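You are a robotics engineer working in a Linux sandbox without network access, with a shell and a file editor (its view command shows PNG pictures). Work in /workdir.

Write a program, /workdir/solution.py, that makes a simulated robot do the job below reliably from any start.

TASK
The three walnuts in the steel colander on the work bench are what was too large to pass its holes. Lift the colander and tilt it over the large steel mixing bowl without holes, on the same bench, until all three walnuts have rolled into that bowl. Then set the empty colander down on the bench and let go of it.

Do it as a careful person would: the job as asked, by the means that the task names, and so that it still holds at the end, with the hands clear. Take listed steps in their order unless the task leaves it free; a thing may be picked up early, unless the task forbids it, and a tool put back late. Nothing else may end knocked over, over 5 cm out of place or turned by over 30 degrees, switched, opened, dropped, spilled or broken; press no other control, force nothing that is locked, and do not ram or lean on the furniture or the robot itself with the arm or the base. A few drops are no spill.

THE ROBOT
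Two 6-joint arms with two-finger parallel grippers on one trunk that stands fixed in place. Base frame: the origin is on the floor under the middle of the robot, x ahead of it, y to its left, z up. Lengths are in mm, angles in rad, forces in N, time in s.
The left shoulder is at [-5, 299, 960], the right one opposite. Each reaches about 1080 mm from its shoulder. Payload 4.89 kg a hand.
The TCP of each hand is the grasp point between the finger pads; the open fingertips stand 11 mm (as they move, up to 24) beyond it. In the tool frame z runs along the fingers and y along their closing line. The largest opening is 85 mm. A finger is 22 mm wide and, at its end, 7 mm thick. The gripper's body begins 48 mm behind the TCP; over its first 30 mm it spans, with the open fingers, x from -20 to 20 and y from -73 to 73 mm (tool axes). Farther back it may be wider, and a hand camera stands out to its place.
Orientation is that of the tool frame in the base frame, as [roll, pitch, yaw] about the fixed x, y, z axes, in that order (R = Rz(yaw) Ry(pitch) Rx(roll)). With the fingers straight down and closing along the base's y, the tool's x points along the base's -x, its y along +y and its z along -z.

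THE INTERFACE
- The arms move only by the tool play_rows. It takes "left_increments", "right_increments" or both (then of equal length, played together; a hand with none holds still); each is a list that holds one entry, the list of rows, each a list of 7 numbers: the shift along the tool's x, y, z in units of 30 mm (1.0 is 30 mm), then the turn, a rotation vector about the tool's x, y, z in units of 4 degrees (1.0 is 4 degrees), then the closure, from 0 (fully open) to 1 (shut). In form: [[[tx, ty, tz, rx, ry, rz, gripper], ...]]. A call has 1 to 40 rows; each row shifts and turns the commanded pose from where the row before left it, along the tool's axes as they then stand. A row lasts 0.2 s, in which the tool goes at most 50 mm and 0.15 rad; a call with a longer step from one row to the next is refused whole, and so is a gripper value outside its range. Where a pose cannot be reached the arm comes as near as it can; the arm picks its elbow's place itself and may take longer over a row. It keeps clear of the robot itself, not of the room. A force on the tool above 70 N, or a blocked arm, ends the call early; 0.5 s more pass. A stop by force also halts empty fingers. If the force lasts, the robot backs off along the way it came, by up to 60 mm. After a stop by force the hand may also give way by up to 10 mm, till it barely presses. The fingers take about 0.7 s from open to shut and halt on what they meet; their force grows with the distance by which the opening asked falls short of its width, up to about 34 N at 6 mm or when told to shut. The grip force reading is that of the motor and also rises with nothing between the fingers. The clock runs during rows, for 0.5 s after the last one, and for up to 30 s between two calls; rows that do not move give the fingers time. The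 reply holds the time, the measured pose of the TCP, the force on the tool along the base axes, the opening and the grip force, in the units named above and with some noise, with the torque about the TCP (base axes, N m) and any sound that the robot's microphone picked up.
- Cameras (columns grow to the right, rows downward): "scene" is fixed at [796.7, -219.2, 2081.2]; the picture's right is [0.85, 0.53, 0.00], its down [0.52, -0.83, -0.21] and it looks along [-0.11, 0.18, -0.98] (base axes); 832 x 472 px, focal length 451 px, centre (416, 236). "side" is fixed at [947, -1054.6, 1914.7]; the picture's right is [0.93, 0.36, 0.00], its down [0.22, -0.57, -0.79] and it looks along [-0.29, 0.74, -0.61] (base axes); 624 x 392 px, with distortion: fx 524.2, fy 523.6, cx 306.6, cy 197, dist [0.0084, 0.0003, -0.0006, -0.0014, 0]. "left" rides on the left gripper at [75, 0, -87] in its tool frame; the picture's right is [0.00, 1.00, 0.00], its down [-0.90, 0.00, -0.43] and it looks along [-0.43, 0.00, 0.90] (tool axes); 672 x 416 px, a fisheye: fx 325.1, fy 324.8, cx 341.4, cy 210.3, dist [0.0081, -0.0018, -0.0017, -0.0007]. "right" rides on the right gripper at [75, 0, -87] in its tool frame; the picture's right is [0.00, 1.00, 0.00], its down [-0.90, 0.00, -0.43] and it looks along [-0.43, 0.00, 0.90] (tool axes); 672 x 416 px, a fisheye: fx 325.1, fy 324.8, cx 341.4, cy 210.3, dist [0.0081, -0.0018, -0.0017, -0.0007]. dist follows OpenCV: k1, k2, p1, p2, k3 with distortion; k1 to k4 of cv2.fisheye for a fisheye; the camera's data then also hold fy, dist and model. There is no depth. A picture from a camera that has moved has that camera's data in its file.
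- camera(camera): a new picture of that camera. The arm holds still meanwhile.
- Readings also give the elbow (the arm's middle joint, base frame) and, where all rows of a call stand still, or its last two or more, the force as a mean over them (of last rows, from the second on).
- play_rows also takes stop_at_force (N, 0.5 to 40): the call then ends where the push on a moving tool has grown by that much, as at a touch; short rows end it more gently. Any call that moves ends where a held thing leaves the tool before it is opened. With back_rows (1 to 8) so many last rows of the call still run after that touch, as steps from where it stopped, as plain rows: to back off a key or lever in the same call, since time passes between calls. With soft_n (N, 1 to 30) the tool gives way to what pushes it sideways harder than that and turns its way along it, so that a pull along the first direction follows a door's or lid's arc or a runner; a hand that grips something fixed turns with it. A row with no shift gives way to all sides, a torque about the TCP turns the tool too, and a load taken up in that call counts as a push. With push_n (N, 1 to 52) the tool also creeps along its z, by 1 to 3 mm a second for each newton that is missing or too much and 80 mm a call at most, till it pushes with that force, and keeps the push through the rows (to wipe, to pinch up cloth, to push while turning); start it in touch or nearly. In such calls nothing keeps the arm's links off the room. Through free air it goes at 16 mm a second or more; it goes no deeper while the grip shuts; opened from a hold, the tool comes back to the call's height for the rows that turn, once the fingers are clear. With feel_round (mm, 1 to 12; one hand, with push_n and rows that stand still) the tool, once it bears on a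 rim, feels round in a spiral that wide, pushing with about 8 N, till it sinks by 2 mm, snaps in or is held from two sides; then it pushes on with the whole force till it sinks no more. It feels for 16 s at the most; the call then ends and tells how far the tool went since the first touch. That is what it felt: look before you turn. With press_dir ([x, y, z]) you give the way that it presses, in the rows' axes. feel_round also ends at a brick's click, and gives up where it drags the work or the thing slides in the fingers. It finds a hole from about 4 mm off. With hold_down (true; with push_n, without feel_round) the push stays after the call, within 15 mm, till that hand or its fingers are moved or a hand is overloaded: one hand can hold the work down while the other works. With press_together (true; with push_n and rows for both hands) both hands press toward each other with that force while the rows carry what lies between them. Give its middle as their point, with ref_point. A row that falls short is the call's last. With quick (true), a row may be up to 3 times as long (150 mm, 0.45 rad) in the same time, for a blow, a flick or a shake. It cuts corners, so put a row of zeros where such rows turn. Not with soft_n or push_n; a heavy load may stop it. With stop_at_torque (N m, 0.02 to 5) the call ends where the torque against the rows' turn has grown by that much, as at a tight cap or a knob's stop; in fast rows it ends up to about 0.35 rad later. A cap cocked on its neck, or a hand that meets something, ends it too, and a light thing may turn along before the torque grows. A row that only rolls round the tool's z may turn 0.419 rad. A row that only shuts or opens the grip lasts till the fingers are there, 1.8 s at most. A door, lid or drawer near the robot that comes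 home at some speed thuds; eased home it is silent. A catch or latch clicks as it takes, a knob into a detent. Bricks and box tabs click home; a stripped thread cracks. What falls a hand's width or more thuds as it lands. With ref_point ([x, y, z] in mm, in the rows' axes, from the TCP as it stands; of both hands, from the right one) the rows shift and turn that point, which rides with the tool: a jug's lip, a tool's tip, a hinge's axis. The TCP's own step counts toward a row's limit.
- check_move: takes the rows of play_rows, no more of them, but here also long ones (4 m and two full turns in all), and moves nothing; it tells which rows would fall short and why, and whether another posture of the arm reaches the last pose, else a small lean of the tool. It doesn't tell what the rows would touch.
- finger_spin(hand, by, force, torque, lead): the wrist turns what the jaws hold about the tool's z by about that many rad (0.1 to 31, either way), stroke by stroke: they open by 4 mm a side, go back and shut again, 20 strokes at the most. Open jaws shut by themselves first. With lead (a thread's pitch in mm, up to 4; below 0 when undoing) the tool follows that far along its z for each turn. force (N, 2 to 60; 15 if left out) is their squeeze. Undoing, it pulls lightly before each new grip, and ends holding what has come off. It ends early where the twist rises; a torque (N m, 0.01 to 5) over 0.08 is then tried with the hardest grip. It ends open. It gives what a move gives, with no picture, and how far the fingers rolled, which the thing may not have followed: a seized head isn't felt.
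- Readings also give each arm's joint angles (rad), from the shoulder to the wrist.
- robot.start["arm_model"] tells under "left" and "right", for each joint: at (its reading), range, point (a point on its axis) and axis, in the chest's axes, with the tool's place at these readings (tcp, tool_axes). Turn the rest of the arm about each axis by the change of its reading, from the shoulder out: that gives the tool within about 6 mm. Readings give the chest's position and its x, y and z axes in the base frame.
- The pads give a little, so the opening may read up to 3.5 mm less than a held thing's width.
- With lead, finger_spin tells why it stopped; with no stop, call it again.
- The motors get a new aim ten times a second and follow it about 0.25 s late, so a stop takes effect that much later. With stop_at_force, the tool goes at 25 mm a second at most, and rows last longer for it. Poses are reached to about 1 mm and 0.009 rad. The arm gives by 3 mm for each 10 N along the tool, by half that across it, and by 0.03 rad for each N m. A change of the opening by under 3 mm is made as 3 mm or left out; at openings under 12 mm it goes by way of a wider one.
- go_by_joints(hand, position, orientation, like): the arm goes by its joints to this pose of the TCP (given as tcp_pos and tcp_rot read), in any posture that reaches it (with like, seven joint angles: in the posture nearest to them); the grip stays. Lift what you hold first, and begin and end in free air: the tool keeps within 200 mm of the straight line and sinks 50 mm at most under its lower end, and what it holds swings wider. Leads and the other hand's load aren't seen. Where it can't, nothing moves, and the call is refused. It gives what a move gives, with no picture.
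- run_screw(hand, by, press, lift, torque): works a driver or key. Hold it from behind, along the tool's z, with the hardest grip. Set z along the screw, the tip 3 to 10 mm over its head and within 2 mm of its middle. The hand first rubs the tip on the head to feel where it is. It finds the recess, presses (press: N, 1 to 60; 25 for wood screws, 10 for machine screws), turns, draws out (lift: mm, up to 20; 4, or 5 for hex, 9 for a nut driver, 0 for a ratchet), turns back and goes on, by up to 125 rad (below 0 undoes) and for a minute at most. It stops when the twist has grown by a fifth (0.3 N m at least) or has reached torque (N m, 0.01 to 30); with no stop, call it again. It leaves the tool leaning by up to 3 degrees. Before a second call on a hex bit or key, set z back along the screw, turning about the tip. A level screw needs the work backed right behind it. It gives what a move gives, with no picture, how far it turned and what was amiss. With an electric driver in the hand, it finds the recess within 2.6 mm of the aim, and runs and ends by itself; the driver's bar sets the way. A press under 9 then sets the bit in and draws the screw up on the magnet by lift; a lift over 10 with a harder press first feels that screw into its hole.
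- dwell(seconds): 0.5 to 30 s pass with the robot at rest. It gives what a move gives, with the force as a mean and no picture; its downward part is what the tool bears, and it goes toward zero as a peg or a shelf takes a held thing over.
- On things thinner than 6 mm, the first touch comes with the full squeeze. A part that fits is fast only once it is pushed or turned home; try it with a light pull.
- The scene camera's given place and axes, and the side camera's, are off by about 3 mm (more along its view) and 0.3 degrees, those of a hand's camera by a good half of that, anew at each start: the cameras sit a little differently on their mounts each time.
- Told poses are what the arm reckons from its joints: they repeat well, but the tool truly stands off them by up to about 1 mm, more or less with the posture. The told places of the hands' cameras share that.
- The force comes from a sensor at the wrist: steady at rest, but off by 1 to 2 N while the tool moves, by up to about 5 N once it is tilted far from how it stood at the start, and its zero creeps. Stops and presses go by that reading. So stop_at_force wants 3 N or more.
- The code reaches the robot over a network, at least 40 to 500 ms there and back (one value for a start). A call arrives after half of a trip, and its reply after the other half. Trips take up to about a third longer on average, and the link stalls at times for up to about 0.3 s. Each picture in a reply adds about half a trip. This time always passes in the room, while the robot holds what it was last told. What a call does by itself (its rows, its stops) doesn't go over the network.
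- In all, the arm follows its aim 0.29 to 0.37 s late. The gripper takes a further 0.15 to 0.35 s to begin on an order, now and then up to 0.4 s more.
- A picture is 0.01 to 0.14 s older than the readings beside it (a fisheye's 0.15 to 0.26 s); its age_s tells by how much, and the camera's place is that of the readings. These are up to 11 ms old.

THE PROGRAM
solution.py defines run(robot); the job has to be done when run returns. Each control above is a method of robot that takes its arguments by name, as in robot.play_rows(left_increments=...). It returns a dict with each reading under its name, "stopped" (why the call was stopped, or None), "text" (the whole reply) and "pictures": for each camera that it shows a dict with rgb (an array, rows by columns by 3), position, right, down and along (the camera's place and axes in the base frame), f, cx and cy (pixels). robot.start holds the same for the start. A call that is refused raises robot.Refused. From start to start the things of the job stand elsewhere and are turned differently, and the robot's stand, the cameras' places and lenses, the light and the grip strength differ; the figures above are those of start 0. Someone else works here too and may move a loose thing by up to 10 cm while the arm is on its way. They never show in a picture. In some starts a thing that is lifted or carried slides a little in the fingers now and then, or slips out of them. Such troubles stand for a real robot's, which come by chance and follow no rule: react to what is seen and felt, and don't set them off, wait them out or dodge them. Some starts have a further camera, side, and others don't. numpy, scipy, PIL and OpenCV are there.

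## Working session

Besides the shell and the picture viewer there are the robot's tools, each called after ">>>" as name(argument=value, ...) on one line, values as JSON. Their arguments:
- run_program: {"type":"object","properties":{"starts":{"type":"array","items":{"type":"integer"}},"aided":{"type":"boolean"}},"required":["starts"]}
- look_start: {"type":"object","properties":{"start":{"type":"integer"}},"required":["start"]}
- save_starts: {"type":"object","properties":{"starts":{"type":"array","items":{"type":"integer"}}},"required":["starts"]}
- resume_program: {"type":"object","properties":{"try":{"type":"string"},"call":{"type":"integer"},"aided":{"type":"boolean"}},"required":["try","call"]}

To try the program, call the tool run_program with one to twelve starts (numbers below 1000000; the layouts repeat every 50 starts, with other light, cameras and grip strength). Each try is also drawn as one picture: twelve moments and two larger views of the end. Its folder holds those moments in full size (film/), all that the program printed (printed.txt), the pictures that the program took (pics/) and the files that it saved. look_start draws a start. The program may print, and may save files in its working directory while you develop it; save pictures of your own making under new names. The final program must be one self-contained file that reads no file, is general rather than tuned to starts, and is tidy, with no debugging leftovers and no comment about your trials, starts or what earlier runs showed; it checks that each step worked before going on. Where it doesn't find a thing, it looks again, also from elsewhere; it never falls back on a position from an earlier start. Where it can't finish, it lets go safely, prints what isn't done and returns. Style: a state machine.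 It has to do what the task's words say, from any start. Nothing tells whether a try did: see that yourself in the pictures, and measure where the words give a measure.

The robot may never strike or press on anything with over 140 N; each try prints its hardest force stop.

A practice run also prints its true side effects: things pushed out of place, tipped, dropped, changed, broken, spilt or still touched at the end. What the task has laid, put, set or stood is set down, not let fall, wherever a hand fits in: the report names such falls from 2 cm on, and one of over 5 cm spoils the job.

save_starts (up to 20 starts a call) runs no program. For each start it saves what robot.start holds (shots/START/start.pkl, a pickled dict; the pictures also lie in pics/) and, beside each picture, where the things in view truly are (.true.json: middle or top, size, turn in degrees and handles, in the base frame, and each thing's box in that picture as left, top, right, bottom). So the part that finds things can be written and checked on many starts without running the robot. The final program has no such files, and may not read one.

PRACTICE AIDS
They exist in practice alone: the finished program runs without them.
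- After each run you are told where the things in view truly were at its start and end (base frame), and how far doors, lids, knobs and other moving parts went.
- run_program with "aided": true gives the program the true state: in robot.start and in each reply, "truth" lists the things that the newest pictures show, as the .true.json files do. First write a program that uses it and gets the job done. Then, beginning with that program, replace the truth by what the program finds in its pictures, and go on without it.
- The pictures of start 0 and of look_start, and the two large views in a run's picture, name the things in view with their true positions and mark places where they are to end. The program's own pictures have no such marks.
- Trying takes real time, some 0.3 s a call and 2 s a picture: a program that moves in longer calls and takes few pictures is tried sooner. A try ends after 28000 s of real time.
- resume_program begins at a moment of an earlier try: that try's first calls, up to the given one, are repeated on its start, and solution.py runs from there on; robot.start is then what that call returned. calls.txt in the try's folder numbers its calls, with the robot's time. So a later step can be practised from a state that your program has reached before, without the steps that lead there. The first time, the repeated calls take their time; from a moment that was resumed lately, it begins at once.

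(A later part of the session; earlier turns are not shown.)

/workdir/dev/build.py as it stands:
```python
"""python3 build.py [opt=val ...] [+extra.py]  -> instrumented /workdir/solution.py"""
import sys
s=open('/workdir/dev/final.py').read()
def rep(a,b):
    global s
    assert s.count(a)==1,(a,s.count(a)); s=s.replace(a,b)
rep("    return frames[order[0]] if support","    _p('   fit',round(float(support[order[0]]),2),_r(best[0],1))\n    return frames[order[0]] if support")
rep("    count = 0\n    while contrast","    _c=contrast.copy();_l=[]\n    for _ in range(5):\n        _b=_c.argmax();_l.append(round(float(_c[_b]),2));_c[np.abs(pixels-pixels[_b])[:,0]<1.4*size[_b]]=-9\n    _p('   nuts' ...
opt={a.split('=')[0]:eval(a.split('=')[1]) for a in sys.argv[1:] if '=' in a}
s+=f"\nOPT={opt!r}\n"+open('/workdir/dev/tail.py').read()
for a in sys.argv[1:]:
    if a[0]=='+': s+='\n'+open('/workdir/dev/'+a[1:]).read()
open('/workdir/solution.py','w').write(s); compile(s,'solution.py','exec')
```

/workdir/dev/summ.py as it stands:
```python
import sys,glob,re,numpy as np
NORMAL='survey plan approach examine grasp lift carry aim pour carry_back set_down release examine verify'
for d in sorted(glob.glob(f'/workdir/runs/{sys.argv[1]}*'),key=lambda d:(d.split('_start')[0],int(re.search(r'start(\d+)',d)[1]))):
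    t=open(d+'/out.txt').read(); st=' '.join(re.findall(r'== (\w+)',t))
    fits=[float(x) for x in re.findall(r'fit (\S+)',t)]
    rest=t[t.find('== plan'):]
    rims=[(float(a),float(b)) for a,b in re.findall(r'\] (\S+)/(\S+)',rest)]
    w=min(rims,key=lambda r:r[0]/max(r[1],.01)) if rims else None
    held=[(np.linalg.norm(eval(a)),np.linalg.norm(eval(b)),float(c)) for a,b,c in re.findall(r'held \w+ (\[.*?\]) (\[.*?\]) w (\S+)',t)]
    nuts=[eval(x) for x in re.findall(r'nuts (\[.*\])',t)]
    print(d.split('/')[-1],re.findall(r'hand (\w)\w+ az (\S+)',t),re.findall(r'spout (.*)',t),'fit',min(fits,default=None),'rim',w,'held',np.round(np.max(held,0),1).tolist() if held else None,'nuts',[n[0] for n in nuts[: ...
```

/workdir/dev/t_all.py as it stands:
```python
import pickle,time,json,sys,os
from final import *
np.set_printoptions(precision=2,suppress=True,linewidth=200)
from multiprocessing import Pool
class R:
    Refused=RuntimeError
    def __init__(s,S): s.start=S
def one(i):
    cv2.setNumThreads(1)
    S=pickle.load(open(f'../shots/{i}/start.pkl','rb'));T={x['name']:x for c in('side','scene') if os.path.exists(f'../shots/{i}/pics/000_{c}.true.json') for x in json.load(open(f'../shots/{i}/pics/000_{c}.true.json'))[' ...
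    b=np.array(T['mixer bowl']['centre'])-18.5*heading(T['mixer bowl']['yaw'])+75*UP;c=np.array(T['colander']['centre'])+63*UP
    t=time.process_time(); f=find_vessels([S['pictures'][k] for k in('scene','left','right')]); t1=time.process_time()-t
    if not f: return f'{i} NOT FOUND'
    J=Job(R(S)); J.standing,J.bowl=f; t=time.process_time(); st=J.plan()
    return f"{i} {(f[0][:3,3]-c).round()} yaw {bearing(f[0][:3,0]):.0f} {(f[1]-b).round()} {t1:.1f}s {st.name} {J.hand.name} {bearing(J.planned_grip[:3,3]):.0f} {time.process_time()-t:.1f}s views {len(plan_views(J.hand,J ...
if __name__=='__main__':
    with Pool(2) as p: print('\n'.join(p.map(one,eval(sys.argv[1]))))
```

```bash
cd /workdir; python3 dev/summ.py 020; sed -n '/== examine/,/== carry/p' runs/020_start1019/out.txt | grep -v "rim R118.*0\.[0-3]./" | cut -c1-200 | head -60; sed -n 17,22p runs/020_start1019/calls.txt | cut -c1-300
```

```text
020_start51 [('l', '150')] ['[-50.0, -171.0]'] fit 0.27 rim (0.78, 0.37) held [3.0, 1.5, 4.4] nuts [0.22, 0.1] [0.66, 0.02] 
020_start56 [('l', '150')] ['[-70.0, -151.0]'] fit 0.26 rim (0.98, 0.39) held [2.2, 6.8, 4.4] nuts [0.23, 0.13] [0.64, 0.2] 
020_start86 [('l', '130')] ['[-80.0, -141.0]'] fit 0.23 rim (0.85, 0.36) held [5.8, 5.7, 4.8] nuts [0.09, 0.08] [0.58, 0.27] 
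020_start87 [('l', '150')] ['[-70.0, -151.0]'] fit 0.25 rim (0.75, 0.31) held [2.3, 1.4, 4.4] nuts [0.18, 0.15] [0.65, 0.15] 
020_start88 [('l', '130')] ['[-70.0, -151.0]'] fit 0.29 rim (1.0, 0.33) held [2.3, 1.4, 4.5] nuts [0.15, 0.1] [0.87, 0.24] 
020_start103 [('l', '130')] ['[-60.0, -161.0]'] fit 0.28 rim (0.79, 0.33) held [3.4, 2.1, 4.3] nuts [0.11, 0.09] [0.74, 0.12] 
020_start163 [('l', '130')] ['[-80.0, -162.0]'] fit 0.22 rim (0.78, 0.32) held [3.9, 10.5, 4.8] nuts [0.19, 0.14] [0.72, 0.25] 
020_start533 [('l', '150')] ['[-60.0, -161.0]'] fit 0.27 rim (0.58, 0.3) held [3.9, 0.9, 4.6] nuts [0.34, 0.18] [0.58, 0.28] 
020_start606 [('l', '150')] ['[-70.0, -152.0]'] fit 0.22 rim (0.77, 0.38) held [3.7, 7.3, 4.4] nuts [0.16, 0.12, 0.82] [0.49, 0.47] 
020_start709 [('l', '130')] ['[-70.0, -150.0]'] fit 0.26 rim (0.95, 0.38) held [2.4, 2.3, 4.3] nuts [0.22, 0.11] [0.53, 0.03] 
020_start812 [('l', '90')] ['[-100.0, -161.0]'] fit 0.28 rim (0.88, 0.29) held [5.5, 1.5, 4.3] nuts [0.15, 0.11] [0.64, 0.05] 
020_start1019 [('l', '130'), ('l', '130')] ['[-70.0, -170.0]'] fit 0.24 rim (0.41, 0.4) held [1.9, 4.6, 4.4] nuts [0.11, 0.24] [1.11, 0.0] 
      survey plan approach examine grasp lift recover survey plan approach examine grasp lift carry aim pour carry_back set_down release examine verify EXC Halted('stopped in row 8 (left hand): the held thing left the tool; the commanded pose is now the measured one')
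== examine t=11.3
   rim R118 [730.0, -251.0, 1035.0] 1.95/0.34
   fit 0.59 [0.0, 0.1, 0.2, 0.0, 0.1, 0.0]
   rim R100 [705.0, 81.0, 1062.0] 1.41/0.32
   standing [730.0, -251.0, 1037.0] yaw 0 tilt 0 bowl [705.0, 81.0, 1062.0] cpu 0.3
== grasp t=11.3
   left t=14.8 at [648.0, -153.0, 1076.0] err [0.6, 0.3] F [-0.4, 0.7, 0.0] T [-0.09, -0.04, 0.01] w 42.3  
   left t=18.7 at [660.0, -169.0, 1008.0] err [1.2, 0.3] F [-0.3, 0.9, 0.5] T [-0.11, -0.01, 0.0] w 42.3  
   left t=20.8 at [660.0, -168.0, 1008.0] err [0.3, 0.4] F [0.4, 0.5, 0.4] T [0.06, 0.11, 0.01] w 4.4  
   fit 0.35 [0.1, 0.4, 0.1, 0.4, -0.1, -0.3]
   held True [-0.1, -1.1, -0.5] [-0.9, 0.8, 0.9] w 4.4
== lift t=20.8
   left t=23.6 at [666.0, -174.0, 1102.0] err [62.4, 7.6] F [-0.9, 1.4, -1.2] T [-0.26, -0.18, -0.01] w 0.0 stopped in row 8 (left hand): the held thing left the tool; the commanded pose is now the me
   EXC Halted('stopped in row 8 (left hand): the held thing left the tool; the commanded pose is now the measured one')
== recover t=23.6
   left t=25.9 at [666.0, -174.0, 1101.0] err [0.1, 0.0] F [-0.2, 0.9, -0.9] T [-0.16, -0.08, -0.02] w 43.2  
   left t=31.2 at [539.0, 480.0, 1380.0] err [1.3, 0.3] F [-0.5, 1.2, -0.5] T [-0.19, -0.09, -0.02] w 43.2  
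== survey t=31.2
   rim R118 [759.0, -280.0, 1005.0] 0.62/0.47
   rim R118 [760.0, -289.0, 1035.0] 1.97/0.44
   rim R118 [762.0, -283.0, 1065.0] 0.68/0.53
   rim R118 [1009.0, -318.0, 1095.0] 0.41/0.40
   rim R100 [704.0, 80.0, 1060.0] 1.89/0.45
   standing [760.0, -289.0, 1035.0] yaw 2 tilt 0 bowl [704.0, 80.0, 1060.0] cpu 1.4
== plan t=31.2
   hand left az 130 cpu 0.7
== approach t=31.2
   right t=36.0 at [541.0, -480.0, 1380.0] err [1.0, 0.4] F [1.7, 0.3, 0.7] T [-0.09, 0.24, 0.14] w 42.3  
   left t=41.3 at [669.0, -189.0, 1104.0] err [1.3, 0.4] F [-0.1, 1.8, -0.8] T [-0.25, -0.04, -0.04] w 43.2  
== examine t=41.3
   rim R118 [762.0, -290.0, 1035.0] 2.02/0.38
   fit 0.55 [-0.1, 0.2, 0.1, -0.1, -0.0, -0.0]
   rim R100 [704.0, 80.0, 1061.0] 1.34/0.35
   standing [761.0, -289.0, 1036.0] yaw 1 tilt 0 bowl [704.0, 80.0, 1061.0] cpu 0.3
== grasp t=41.3
   left t=44.9 at [678.0, -194.0, 1076.0] err [0.6, 0.5] F [-0.5, 0.8, -0.1] T [-0.12, -0.1, 0.02] w 43.2  
   left t=48.8 at [692.0, -208.0, 1008.0] err [1.4, 0.2] F [-0.8, 1.0, -0.1] T [-0.15, -0.13, 0.02] w 43.2  
   left t=50.9 at [692.0, -208.0, 1008.0] err [0.3, 0.4] F [0.1, 0.6, 0.1] T [0.03, 0.11, 0.02] w 4.1  
   fit 0.31 [-0.1, 0.4, 0.1, 0.7, -0.0, 0.2]
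   held True [0.1, -1.1, -0.5] [-1.4, 0.3, -0.6] w 4.1
== lift t=50.9
   left t=54.7 at [699.0, -220.0, 1162.0] err [2.5, 0.6] F [-0.4, 1.1, -5.2] T [0.13, 0.16, -0.07] w 4.4  
   fit 0.32 [-0.2, 0.7, 0.0, 0.2, 0.0, 0.2]
   held True [0.2, -1.7, -0.1] [-0.4, -0.1, -0.5] w 4.4
== carry t=54.7
== examine t=107.6
   rim R118 [761.0, -291.0, 1036.0] 2.05/0.31
   fit 0.59 [-0.1, 0.1, 0.1, -0.1, 0.0, -0.1]
   rim R100 [705.0, 81.0, 1062.0] 1.37/0.30
   nuts [0.24, 0.24, 0.17, 0.15, 0.11]
   standing [760.0, -290.0, 1037.0] yaw 2 tilt 0 bowl [705.0, 81.0, 1062.0] cpu 0.3
== verify t=107.6
   left t=113.1 at [688.0, 91.0, 1172.0] err [1.2, 0.2] F [-0.1, 0.2, 0.2] T [-0.03, -0.04, 0.02] w 42.8  
   rim R100 [705.0, 79.0, 1062.0] 1.82/0.33
   nuts [1.41, 1.13, 1.11, 0.0, -0.09]
   left t=118.6 at [541.0, 479.0, 1382.0] err [2.5, 0.3] F [-0.8, 1.0, -1.1] T [-0.2, -0.13, 0.01] w 42.8  
17 31.2 s play_rows
18 31.5 s camera
19 31.9 s camera
20 32.4 s camera
21 32.8 s camera
22 36.0 s play_rows
```

View /workdir/runs/020_start1019/film.png

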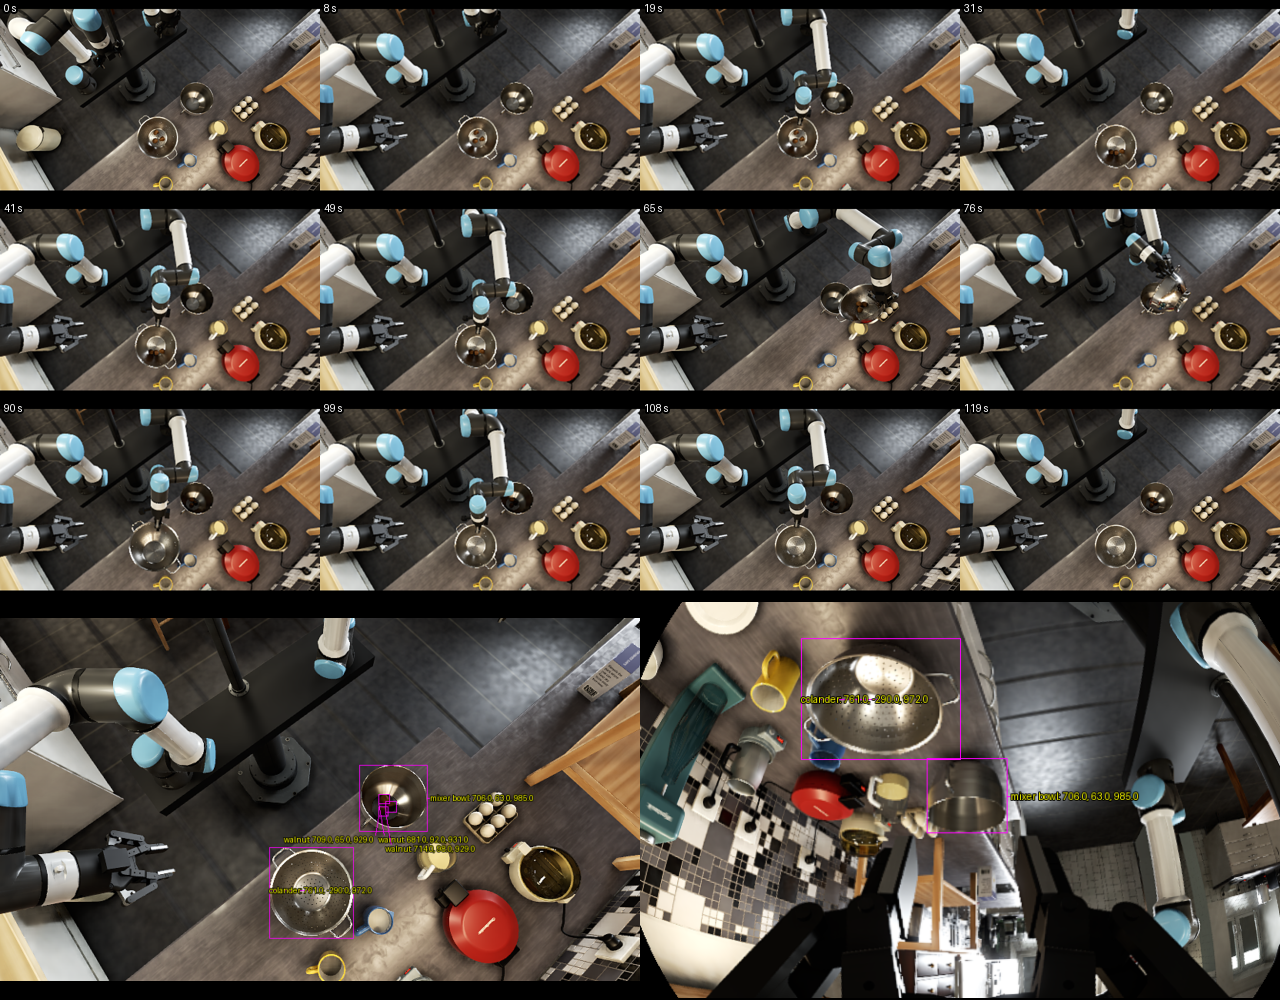

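>>> run_program(starts=[2000,2004,2008,2010,2015,2016,2020,2024,2026,2028,2032,2039])

```text
start 2000: the program ran to its end; ended at 75 s after 50 calls; force stops 0; side effects: none; picture: runs/021_start2000/film.png
truly, at the start (base frame, mm): colander middle [780.0, -250.0, 972.0], turned 0.0 degrees; mixer bowl middle [753.0, 97.0, 985.0], turned -80.0 degrees; walnut middle [804.0, -236.0, 945.0], turned -90.0 degrees; walnut middle [748.0, -237.0, 944.0], turned -88.0 degrees; walnut middle [784.0, -275.0, 945.0], turned -87.0 degrees
truly, at the end (base frame, mm): colander middle [779.0, -250.0, 972.0], turned 0.0 degrees; mixer bowl middle [753.0, 97.0, 985.0], turned -80.0 degrees; walnut middle [762.0, 97.0, 925.0], turned -40.0 degrees; walnut middle [742.0, 150.0, 935.0], turned -132.0 degrees; walnut middle [771.0, 134.0, 931.0], turned 147.0 degrees
truly, parts that move: waffle iron switch slides from 0 (shut) to 12 (open) mm: 0 at the start, 0 to 0 on the way, 0 at the end; top coffee drawer slides from 0 (shut) to 430 (open) mm: 0 at the start, 0 to 0 on the way, 0 at the end; egg boiler switch slides from 0 (shut) to 12 (open) mm: 0 at the start, 0 to 0 on the way, 0 at the end; egg boiler lid turns from 0 (shut) to 105 (open) degrees: -0 at the start, -0 to -0 on the way, -0 at the end
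Done: the walnuts are in the bowl and the empty colander stands on the bench.

start 2004: the program ran to its end; ended at 93 s after 50 calls; force stops 0; side effects: none; picture: runs/021_start2004/film.png
truly, at the start (base frame, mm): colander middle [730.0, -250.0, 972.0], turned 0.0 degrees; mixer bowl middle [685.0, 215.0, 985.0], turned 89.0 degrees; walnut middle [754.0, -236.0, 945.0], turned -90.0 degrees; walnut middle [698.0, -237.0, 944.0], turned -88.0 degrees; walnut middle [734.0, -275.0, 945.0], turned -87.0 degrees
truly, at the end (base frame, mm): colander middle [729.0, -252.0, 972.0], turned 0.0 degrees; mixer bowl middle [685.0, 215.0, 985.0], turned 89.0 degrees; walnut middle [671.0, 201.0, 930.0], turned 151.0 degrees; walnut middle [709.0, 199.0, 930.0], turned 81.0 degrees; walnut middle [694.0, 226.0, 930.0], turned -52.0 degrees
truly, parts that move: waffle iron switch slides from 0 (shut) to 12 (open) mm: 0 at the start, 0 to 0 on the way, 0 at the end; top baking drawer slides from 0 (shut) to 430 (open) mm: 0 at the start, 0 to 0 on the way, 0 at the end; frother button slides from 0 (shut) to 3 (open) mm: -0 at the start, -0 to -0 on the way, -0 at the end; egg boiler switch slides from 0 (shut) to 12 (open) mm: 0 at the start, 0 to 0 on the way, 0 at the end; egg boiler lid turns from 0 (shut) to 105 (open) degrees: -0 at the start, -0 to -0 on the way, -0 at the end
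Done: the walnuts are in the bowl and the empty colander stands on the bench.

start 2008: the program ran to its end; ended at 77 s after 50 calls; force stops 0; side effects: none; picture: runs/021_start2008/film.png
truly, at the start (base frame, mm): colander middle [780.0, -150.0, 972.0], turned 0.0 degrees; mixer bowl middle [787.0, 296.0, 985.0], turned -2.0 degrees; walnut middle [804.0, -136.0, 945.0], turned -90.0 degrees; walnut middle [748.0, -137.0, 944.0], turned -88.0 degrees; walnut middle [784.0, -175.0, 945.0], turned -87.0 degrees
truly, at the end (base frame, mm): colander middle [838.0, -141.0, 972.0], turned -1.0 degrees; mixer bowl middle [787.0, 296.0, 985.0], turned -2.0 degrees; walnut middle [777.0, 288.0, 925.0], turned -130.0 degrees; walnut middle [747.0, 300.0, 928.0], turned 110.0 degrees; walnut middle [772.0, 325.0, 931.0], turned 86.0 degrees
truly, parts that move: waffle iron switch slides from 0 (shut) to 12 (open) mm: 0 at the start, 0 to 0 on the way, 0 at the end; top baking drawer slides from 0 (shut) to 430 (open) mm: 0 at the start, 0 to 0 on the way, 0 at the end; frother button slides from 0 (shut) to 3 (open) mm: -0 at the start, -0 to -0 on the way, -0 at the end; egg boiler switch slides from 0 (shut) to 12 (open) mm: 0 at the start, 0 to 0 on the way, 0 at the end; egg boiler lid turns from 0 (shut) to 105 (open) degrees: -0 at the start, -0 to -0 on the way, -0 at the end
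Done: the walnuts are in the bowl and the empty colander stands on the bench.

start 2010: the program ran to its end; ended at 87 s after 50 calls; force stops 0; side effects: none; picture: runs/021_start2010/film.png
truly, at the start (base frame, mm): colander middle [780.0, -200.0, 972.0], turned 0.0 degrees; mixer bowl middle [759.0, 196.0, 985.0], turned 4.0 degrees; walnut middle [804.0, -185.0, 945.0], turned -90.0 degrees; walnut middle [748.0, -187.0, 944.0], turned -88.0 degrees; walnut middle [784.0, -225.0, 945.0], turned -87.0 degrees
truly, at the end (base frame, mm): colander middle [779.0, -200.0, 972.0], turned 0.0 degrees; mixer bowl middle [759.0, 196.0, 985.0], turned 4.0 degrees; walnut middle [763.0, 220.0, 933.0], turned 124.0 degrees; walnut middle [770.0, 184.0, 931.0], turned 6.0 degrees; walnut middle [746.0, 167.0, 929.0], turned -131.0 degrees
truly, parts that move: waffle iron switch slides from 0 (shut) to 12 (open) mm: 0 at the start, 0 to 0 on the way, 0 at the end; top baking drawer slides from 0 (shut) to 430 (open) mm: 0 at the start, 0 to 0 on the way, 0 at the end; frother button slides from 0 (shut) to 3 (open) mm: -0 at the start, -0 to -0 on the way, -0 at the end; top coffee drawer slides from 0 (shut) to 430 (open) mm: 0 at the start, 0 to 0 on the way, 0 at the end; egg boiler switch slides from 0 (shut) to 12 (open) mm: 0 at the start, 0 to 0 on the way, 0 at the end; egg boiler lid turns from 0 (shut) to 105 (open) degrees: -0 at the start, -0 to -0 on the way, -0 at the end
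Done: the walnuts are in the bowl and the empty colander stands on the bench.

start 2015: the program ran to its end; ended at 70 s after 50 calls; force stops 0; side effects: none; picture: runs/021_start2015/film.png
truly, at the start (base frame, mm): colander middle [730.0, -250.0, 972.0], turned 0.0 degrees; mixer bowl middle [739.0, 79.0, 985.0], turned -86.0 degrees; walnut middle [754.0, -236.0, 945.0], turned -90.0 degrees; walnut middle [698.0, -237.0, 944.0], turned -88.0 degrees; walnut middle [734.0, -275.0, 945.0], turned -87.0 degrees
truly, at the end (base frame, mm): colander middle [727.0, -250.0, 972.0], turned -1.0 degrees; mixer bowl middle [739.0, 79.0, 985.0], turned -86.0 degrees; walnut middle [737.0, 74.0, 930.0], turned -49.0 degrees; walnut middle [705.0, 99.0, 929.0], turned 131.0 degrees; walnut middle [746.0, 120.0, 929.0], turned -144.0 degrees
truly, parts that move: waffle iron switch slides from 0 (shut) to 12 (open) mm: 0 at the start, 0 to 0 on the way, 0 at the end; top baking drawer slides from 0 (shut) to 430 (open) mm: 0 at the start, 0 to 0 on the way, 0 at the end; frother button slides from 0 (shut) to 3 (open) mm: -0 at the start, -0 to -0 on the way, -0 at the end; egg boiler lid turns from 0 (shut) to 105 (open) degrees: -0 at the start, -0 to -0 on the way, -0 at the end; egg boiler switch slides from 0 (shut) to 12 (open) mm: 0 at the start, 0 to 0 on the way, 0 at the end
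Done: the walnuts are in the bowl and the empty colander stands on the bench.

start 2016: the program ran to its end; ended at 74 s after 50 calls; force stops 0; side effects: none; picture: runs/021_start2016/film.png
truly, at the start (base frame, mm): colander middle [680.0, -250.0, 972.0], turned 0.0 degrees; mixer bowl middle [676.0, 137.0, 985.0], turned 91.0 degrees; walnut middle [704.0, -236.0, 945.0], turned -90.0 degrees; walnut middle [648.0, -237.0, 944.0], turned -88.0 degrees; walnut middle [684.0, -275.0, 945.0], turned -87.0 degrees
truly, at the end (base frame, mm): colander middle [680.0, -252.0, 972.0], turned 1.0 degrees; mixer bowl middle [676.0, 137.0, 985.0], turned 91.0 degrees; walnut middle [659.0, 103.0, 930.0], turned -170.0 degrees; walnut middle [668.0, 132.0, 931.0], turned 103.0 degrees; walnut middle [705.0, 106.0, 929.0], turned 115.0 degrees
truly, parts that move: waffle iron switch slides from 0 (shut) to 12 (open) mm: 0 at the start, 0 to 0 on the way, 0 at the end; top baking drawer slides from 0 (shut) to 430 (open) mm: 0 at the start, 0 to 0 on the way, 0 at the end; frother button slides from 0 (shut) to 3 (open) mm: -0 at the start, -0 to -0 on the way, -0 at the end; egg boiler lid turns from 0 (shut) to 105 (open) degrees: -0 at the start, -0 to -0 on the way, -0 at the end; egg boiler switch slides from 0 (shut) to 12 (open) mm: 0 at the start, 0 to 0 on the way, 0 at the end
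Done: the walnuts are in the bowl and the empty colander stands on the bench.

start 2020: the program ran to its end; ended at 68 s after 50 calls; force stops 0; side effects: none; picture: runs/021_start2020/film.png
truly, at the start (base frame, mm): colander middle [680.0, -150.0, 972.0], turned 0.0 degrees; mixer bowl middle [658.0, 204.0, 985.0], turned 16.0 degrees; walnut middle [704.0, -136.0, 945.0], turned -90.0 degrees; walnut middle [648.0, -137.0, 944.0], turned -88.0 degrees; walnut middle [684.0, -175.0, 945.0], turned -87.0 degrees
truly, at the end (base frame, mm): colander middle [678.0, -150.0, 972.0], turned -1.0 degrees; mixer bowl middle [658.0, 204.0, 985.0], turned 16.0 degrees; walnut middle [665.0, 193.0, 925.0], turned 93.0 degrees; walnut middle [639.0, 224.0, 929.0], turned 121.0 degrees; walnut middle [628.0, 187.0, 931.0], turned 73.0 degrees
truly, parts that move: waffle iron switch slides from 0 (shut) to 12 (open) mm: 0 at the start, 0 to 0 on the way, 0 at the end; top baking drawer slides from 0 (shut) to 430 (open) mm: 0 at the start, 0 to 0 on the way, 0 at the end; frother button slides from 0 (shut) to 3 (open) mm: -0 at the start, -0 to -0 on the way, -0 at the end; egg boiler switch slides from 0 (shut) to 12 (open) mm: 0 at the start, 0 to 0 on the way, 0 at the end; egg boiler lid turns from 0 (shut) to 105 (open) degrees: -0 at the start, -0 to -0 on the way, -0 at the end
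Done: the walnuts are in the bowl and the empty colander stands on the bench.

start 2024: the program ran to its end; ended at 90 s after 50 calls; force stops 0; side effects: none; picture: runs/021_start2024/film.png
truly, at the start (base frame, mm): colander middle [730.0, -250.0, 972.0], turned 0.0 degrees; mixer bowl middle [710.0, 97.0, 985.0], turned 61.0 degrees; walnut middle [754.0, -235.0, 945.0], turned -90.0 degrees; walnut middle [698.0, -237.0, 944.0], turned -88.0 degrees; walnut middle [734.0, -275.0, 945.0], turned -87.0 degrees
truly, at the end (base frame, mm): colander middle [729.0, -252.0, 972.0], turned 0.0 degrees; mixer bowl middle [710.0, 97.0, 985.0], turned 61.0 degrees; walnut middle [673.0, 96.0, 931.0], turned -113.0 degrees; walnut middle [686.0, 64.0, 928.0], turned -4.0 degrees; walnut middle [708.0, 98.0, 930.0], turned -23.0 degrees
truly, parts that move: waffle iron switch slides from 0 (shut) to 12 (open) mm: 0 at the start, 0 to 0 on the way, 0 at the end; waffle iron lid turns from 0 (shut) to 100 (open) degrees: -0 at the start, -0 to -0 on the way, -0 at the end; egg boiler switch slides from 0 (shut) to 12 (open) mm: 0 at the start, 0 to 0 on the way, 0 at the end; egg boiler lid turns from 0 (shut) to 105 (open) degrees: -0 at the start, -0 to -0 on the way, -0 at the end
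Done: the walnuts are in the bowl and the empty colander stands on the bench.

start 2026: the program ran to its end; ended at 77 s after 50 calls; force stops 0; side effects: none; picture: runs/021_start2026/film.png
truly, at the start (base frame, mm): colander middle [780.0, -250.0, 972.0], turned 0.0 degrees; mixer bowl middle [789.0, 204.0, 985.0], turned 95.0 degrees; walnut middle [804.0, -235.0, 945.0], turned -90.0 degrees; walnut middle [748.0, -237.0, 944.0], turned -88.0 degrees; walnut middle [784.0, -275.0, 945.0], turned -87.0 degrees
truly, at the end (base frame, mm): colander middle [777.0, -251.0, 972.0], turned -1.0 degrees; mixer bowl middle [789.0, 204.0, 985.0], turned 95.0 degrees; walnut middle [783.0, 161.0, 930.0], turned -3.0 degrees; walnut middle [756.0, 179.0, 936.0], turned 86.0 degrees; walnut middle [775.0, 201.0, 930.0], turned -155.0 degrees
truly, parts that move: waffle iron switch slides from 0 (shut) to 12 (open) mm: 0 at the start, 0 to 0 on the way, 0 at the end; top baking drawer slides from 0 (shut) to 430 (open) mm: 0 at the start, 0 to 0 on the way, 0 at the end; top coffee drawer slides from 0 (shut) to 430 (open) mm: 0 at the start, 0 to 0 on the way, 0 at the end; frother button slides from 0 (shut) to 3 (open) mm: -0 at the start, -0 to -0 on the way, -0 at the end; egg boiler switch slides from 0 (shut) to 12 (open) mm: 0 at the start, 0 to 0 on the way, 0 at the end; egg boiler lid turns from 0 (shut) to 105 (open) degrees: -0 at the start, -0 to -0 on the way, -0 at the end
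Done: the walnuts are in the bowl and the empty colander stands on the bench.

start 2028: the program ran to its end; ended at 100 s after 55 calls; force stops 0; side effects: none; picture: runs/021_start2028/film.png
truly, at the start (base frame, mm): colander middle [730.0, -200.0, 972.0], turned 0.0 degrees; mixer bowl middle [713.0, 147.0, 985.0], turned 73.0 degrees; walnut middle [754.0, -186.0, 945.0], turned -90.0 degrees; walnut middle [698.0, -187.0, 944.0], turned -88.0 degrees; walnut middle [734.0, -225.0, 945.0], turned -87.0 degrees
truly, at the end (base frame, mm): colander middle [729.0, -202.0, 972.0], turned 1.0 degrees; mixer bowl middle [713.0, 147.0, 985.0], turned 73.0 degrees; walnut middle [718.0, 142.0, 930.0], turned -30.0 degrees; walnut middle [690.0, 157.0, 933.0], turned -91.0 degrees; walnut middle [693.0, 119.0, 930.0], turned -133.0 degrees
truly, parts that move: waffle iron switch slides from 0 (shut) to 12 (open) mm: 0 at the start, 0 to 0 on the way, 0 at the end; waffle iron lid turns from 0 (shut) to 100 (open) degrees: -0 at the start, -0 to -0 on the way, -0 at the end; egg boiler lid turns from 0 (shut) to 105 (open) degrees: -0 at the start, -0 to -0 on the way, -0 at the end; egg boiler switch slides from 0 (shut) to 12 (open) mm: 0 at the start, 0 to 0 on the way, 0 at the end
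Done: the walnuts are in the bowl and the empty colander stands on the bench.

start 2032: the program ran to its end; ended at 80 s after 50 calls; force stops 0; side effects: none; picture: runs/021_start2032/film.png
truly, at the start (base frame, mm): colander middle [730.0, -150.0, 972.0], turned 0.0 degrees; mixer bowl middle [686.0, 309.0, 985.0], turned 180.0 degrees; walnut middle [754.0, -135.0, 945.0], turned -90.0 degrees; walnut middle [698.0, -137.0, 944.0], turned -88.0 degrees; walnut middle [734.0, -175.0, 945.0], turned -87.0 degrees
truly, at the end (base frame, mm): colander middle [728.0, -150.0, 972.0], turned -1.0 degrees; mixer bowl middle [686.0, 309.0, 985.0], turned 180.0 degrees; walnut middle [676.0, 304.0, 932.0], turned -38.0 degrees; walnut middle [706.0, 284.0, 929.0], turned -173.0 degrees; walnut middle [731.0, 307.0, 931.0], turned -134.0 degrees
truly, parts that move: waffle iron switch slides from 0 (shut) to 12 (open) mm: 0 at the start, 0 to 0 on the way, 0 at the end; top baking drawer slides from 0 (shut) to 430 (open) mm: 0 at the start, 0 to 0 on the way, 0 at the end; frother button slides from 0 (shut) to 3 (open) mm: -0 at the start, -0 to -0 on the way, -0 at the end; egg boiler lid turns from 0 (shut) to 105 (open) degrees: -0 at the start, -0 to -0 on the way, -0 at the end
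Done: the walnuts are in the bowl and the empty colander stands on the bench.

start 2039: the program ran to its end; ended at 74 s after 50 calls; force stops 0; side effects: none; picture: runs/021_start2039/film.png
truly, at the start (base frame, mm): colander middle [680.0, -200.0, 972.0], turned 0.0 degrees; mixer bowl middle [665.0, 93.0, 985.0], turned 169.0 degrees; walnut middle [704.0, -185.0, 945.0], turned -90.0 degrees; walnut middle [648.0, -187.0, 944.0], turned -88.0 degrees; walnut middle [684.0, -225.0, 945.0], turned -87.0 degrees
truly, at the end (base frame, mm): colander middle [706.0, -249.0, 972.0], turned 1.0 degrees; mixer bowl middle [665.0, 93.0, 985.0], turned 169.0 degrees; walnut middle [723.0, 83.0, 932.0], turned -79.0 degrees; walnut middle [674.0, 63.0, 931.0], turned -8.0 degrees; walnut middle [702.0, 109.0, 929.0], turned -108.0 degrees
truly, parts that move: waffle iron switch slides from 0 (shut) to 12 (open) mm: 0 at the start, 0 to 0 on the way, 0 at the end; waffle iron lid turns from 0 (shut) to 100 (open) degrees: -0 at the start, -0 to -0 on the way, -0 at the end; egg boiler lid turns from 0 (shut) to 105 (open) degrees: -0 at the start, -0 to -0 on the way, -0 at the end; egg boiler switch slides from 0 (shut) to 12 (open) mm: 0 at the start, 0 to 0 on the way, 0 at the end
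Done: the walnuts are in the bowl and the empty colander stands on the bench.
```

```bash
cd /workdir/dev; python3 summ.py 021; OMP_NUM_THREADS=1 timeout 500 python3 t_cov.py 400 | awk '{print $1,$2,$3,$4,$5,$6}' | grep -E "NONE|FETCH|right|aside-[56]|aside[0-9]" ; for d in ../runs/01[456]_*; do echo -n "$(basename $d) "; head -1 $d/printed.txt; done
```

```text
021_start2000 [('l', '130')] ['[-80.0, -162.0]'] fit 0.26 rim (1.17, 0.38) held [2.8, 4.1, 4.8] nuts [0.14, 0.11] [0.77, 0.14] 
021_start2004 [('l', '110')] ['[-80.0, -162.0]'] fit 0.26 rim (0.94, 0.37) held [3.6, 3.0, 4.3] nuts [0.16, 0.12] [1.02, -0.02] 
021_start2008 [('l', '110')] ['[-90.0, -151.0]'] fit 0.3 rim (1.22, 0.67) held [5.0, 2.7, 4.8] nuts [0.13, 0.13] [0.7, 0.09] 
021_start2010 [('l', '110')] ['[-90.0, -151.0]'] fit 0.26 rim (0.74, 0.33) held [5.3, 3.3, 4.8] nuts [0.14, 0.17] [0.79, 0.36] 
021_start2015 [('l', '110')] ['[-100.0, -161.0]'] fit 0.26 rim (0.78, 0.36) held [2.2, 1.3, 4.6] nuts [0.17, 0.15] [0.91, 0.27] 
021_start2016 [('l', '110')] ['[-80.0, -161.0]'] fit 0.29 rim (0.66, 0.39) held [4.2, 1.6, 4.8] nuts [0.1, 0.17] [0.98, 0.01] 
021_start2020 [('l', '90')] ['[-100.0, -160.0]'] fit 0.28 rim (0.62, 0.32) held [2.9, 1.4, 4.4] nuts [0.1, 0.09] [0.6, 0.07] 
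021_start2024 [('l', '130')] ['[-70.0, -171.0]'] fit 0.31 rim (0.86, 0.35) held [2.9, 1.5, 4.2] nuts [0.12, 0.1] [0.83, 0.14] 
021_start2026 [('l', '110')] ['[-100.0, -140.0]'] fit 0.29 rim (0.61, 0.35) held [2.7, 2.0, 4.4] nuts [0.13, 0.1] [0.91, 0.07] 
021_start2028 [('l', '130')] ['[-70.0, -171.0]'] fit 0.24 rim (0.74, 0.26) held [4.4, 7.6, 4.5] nuts [0.15, 0.09, 0.93] [0.59, 0.51] 
021_start2032 [('l', '90')] ['[-100.0, -160.0]'] fit 0.27 rim (0.63, 0.41) held [2.1, 1.5, 4.3] nuts [0.13, 0.12] [0.76, 0.31] 
021_start2039 [('l', '130')] ['[-60.0, -161.0]'] fit 0.28 rim (0.87, 0.3) held [2.1, 1.4, 4.8] nuts [0.12, 0.08] [0.87, 0.09] 
NONE 1 0 [(126, [780.0, -200.0],
left -130 side-1 aside10 tw120 1
left -130 side-1 aside10 tw160 1
left -130 side-1 aside20 tw120 2
left -130 side-1 aside30 tw120 1
left -150 side-1 aside20 tw120 2
left -150 side-1 aside30 tw120 3
left -150 side-1 aside40 tw120 1
left 110 side1 aside0 tw200 6
left 90 side1 aside0 tw200 6
right -110 side-1 aside30 tw160 1
right 150 side1 aside-50 tw280 1
right 150 side1 aside-60 tw280 1
right 90 side1 FETCH 1 0
014_start1 scenario giveup
014_start2 scenario refuse
014_start3 scenario othergrip
014_start34 scenario blind
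014_start35 scenario lose
014_start36 scenario fetch
014_start37 scenario right
014_start38 scenario miss
014_start39 scenario stuck
015_start17 scenario leftother
015_start20 scenario leftother
015_start22 scenario right
015_start34 scenario blind
015_start4 scenario blind
015_start5 scenario blind
016_start17 scenario leftother
016_start22 scenario fetchfar
016_start26 scenario fetchfar
```

```bash
cd /workdir/dev; for s in 2008 2039; do echo $s; sed -n '/== set_down/,$p' ../runs/021_start$s/out.txt | cut -c1-150; done; python3 build.py noside=1 "sc={1:'giveup',2:'refuse',34:'blind',35:'lose',26:'fetchfar',37:'right',38:'miss',39:'stuck',17:'leftother'}" +ids.py +inject.py
```

```text
2008
== set_down t=53.5
   left t=61.9 at [742.0, -51.0, 1027.0] err [0.6, 0.5] F [-0.5, 0.0, -2.7] T [0.38, 0.1, 0.04] w 4.8  
   left t=64.7 at [741.0, -51.0, 1012.0] err [14.4, 0.3] F [0.1, -0.3, -0.9] T [0.33, 0.03, 0.05] w 4.8 stopped in row 11 (left hand): the force on th
== release t=64.7
   left t=66.7 at [741.0, -52.0, 1012.0] err [0.5, 0.3] F [-0.3, -0.3, 0.9] T [0.06, -0.03, 0.03] w 42.9  
   left t=68.9 at [735.0, -26.0, 1108.0] err [0.8, 0.0] F [-0.3, -0.5, 0.5] T [0.09, -0.04, 0.03] w 42.9  
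== examine t=68.9
   rim R118 [836.0, -141.0, 1036.0] 1.22/0.67
   fit 0.4 [0.0, -0.2, -0.0, 0.1, -0.0, 0.0]
   rim R100 [767.0, 299.0, 1061.0] 1.18/0.32
   nuts [0.13, 0.12, 0.12, 0.1, 0.09]
   standing [836.0, -142.0, 1036.0] yaw -1 tilt 0 bowl [767.0, 299.0, 1061.0] cpu 0.4
== verify t=68.9
   left t=73.1 at [747.0, 303.0, 1170.0] err [1.2, 0.2] F [0.4, 0.2, 0.3] T [-0.04, 0.07, 0.02] w 42.9  
   rim R100 [767.0, 295.0, 1061.0] 1.54/0.35
   nuts [1.31, 1.19, 0.7, 0.09, -0.04]
   left t=76.8 at [539.0, 479.0, 1381.0] err [1.9, 0.4] F [-0.5, 0.2, 1.1] T [0.0, -0.02, 0.04] w 42.9  
2039
== set_down t=50.6
   left t=58.5 at [610.0, -119.0, 1026.0] err [1.0, 0.4] F [-0.3, -0.1, -2.8] T [0.32, 0.22, 0.04] w 4.8  
   left t=61.4 at [610.0, -120.0, 1010.0] err [14.0, 0.3] F [-0.1, -0.3, -1.1] T [0.25, 0.09, 0.04] w 4.3 stopped in row 12 (left hand): the force on 
== release t=61.4
   left t=63.1 at [610.0, -120.0, 1010.0] err [0.5, 0.2] F [-0.5, 0.0, 0.8] T [0.03, -0.08, 0.03] w 42.8  
   left t=65.3 at [592.0, -100.0, 1107.0] err [0.3, 0.0] F [-0.4, 0.1, 0.2] T [0.01, -0.1, 0.01] w 42.8  
== examine t=65.3
   rim R118 [680.0, -201.0, 1038.0] 1.95/0.33
   fit 0.56 [-0.2, -0.1, -0.1, -0.1, -0.0, -0.1]
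   rim R100 [683.0, 91.0, 1063.0] 1.44/0.38
   nuts [0.08, 0.05, 0.05, 0.05, 0.05]
   standing [678.0, -201.0, 1038.0] yaw 1 tilt 0 bowl [683.0, 91.0, 1063.0] cpu 0.4
== verify t=65.3
   left t=69.3 at [666.0, 100.0, 1173.0] err [0.5, 0.2] F [-1.1, -0.2, 0.3] T [0.04, -0.18, 0.03] w 42.8  
   rim R100 [681.0, 88.0, 1063.0] 1.64/0.38
   nuts [1.28, 0.88, 0.87, 0.09, 0.07]
   left t=73.5 at [540.0, 480.0, 1380.0] err [0.8, 0.3] F [-0.5, -0.8, 0.7] T [0.15, -0.09, 0.06] w 42.8  
```

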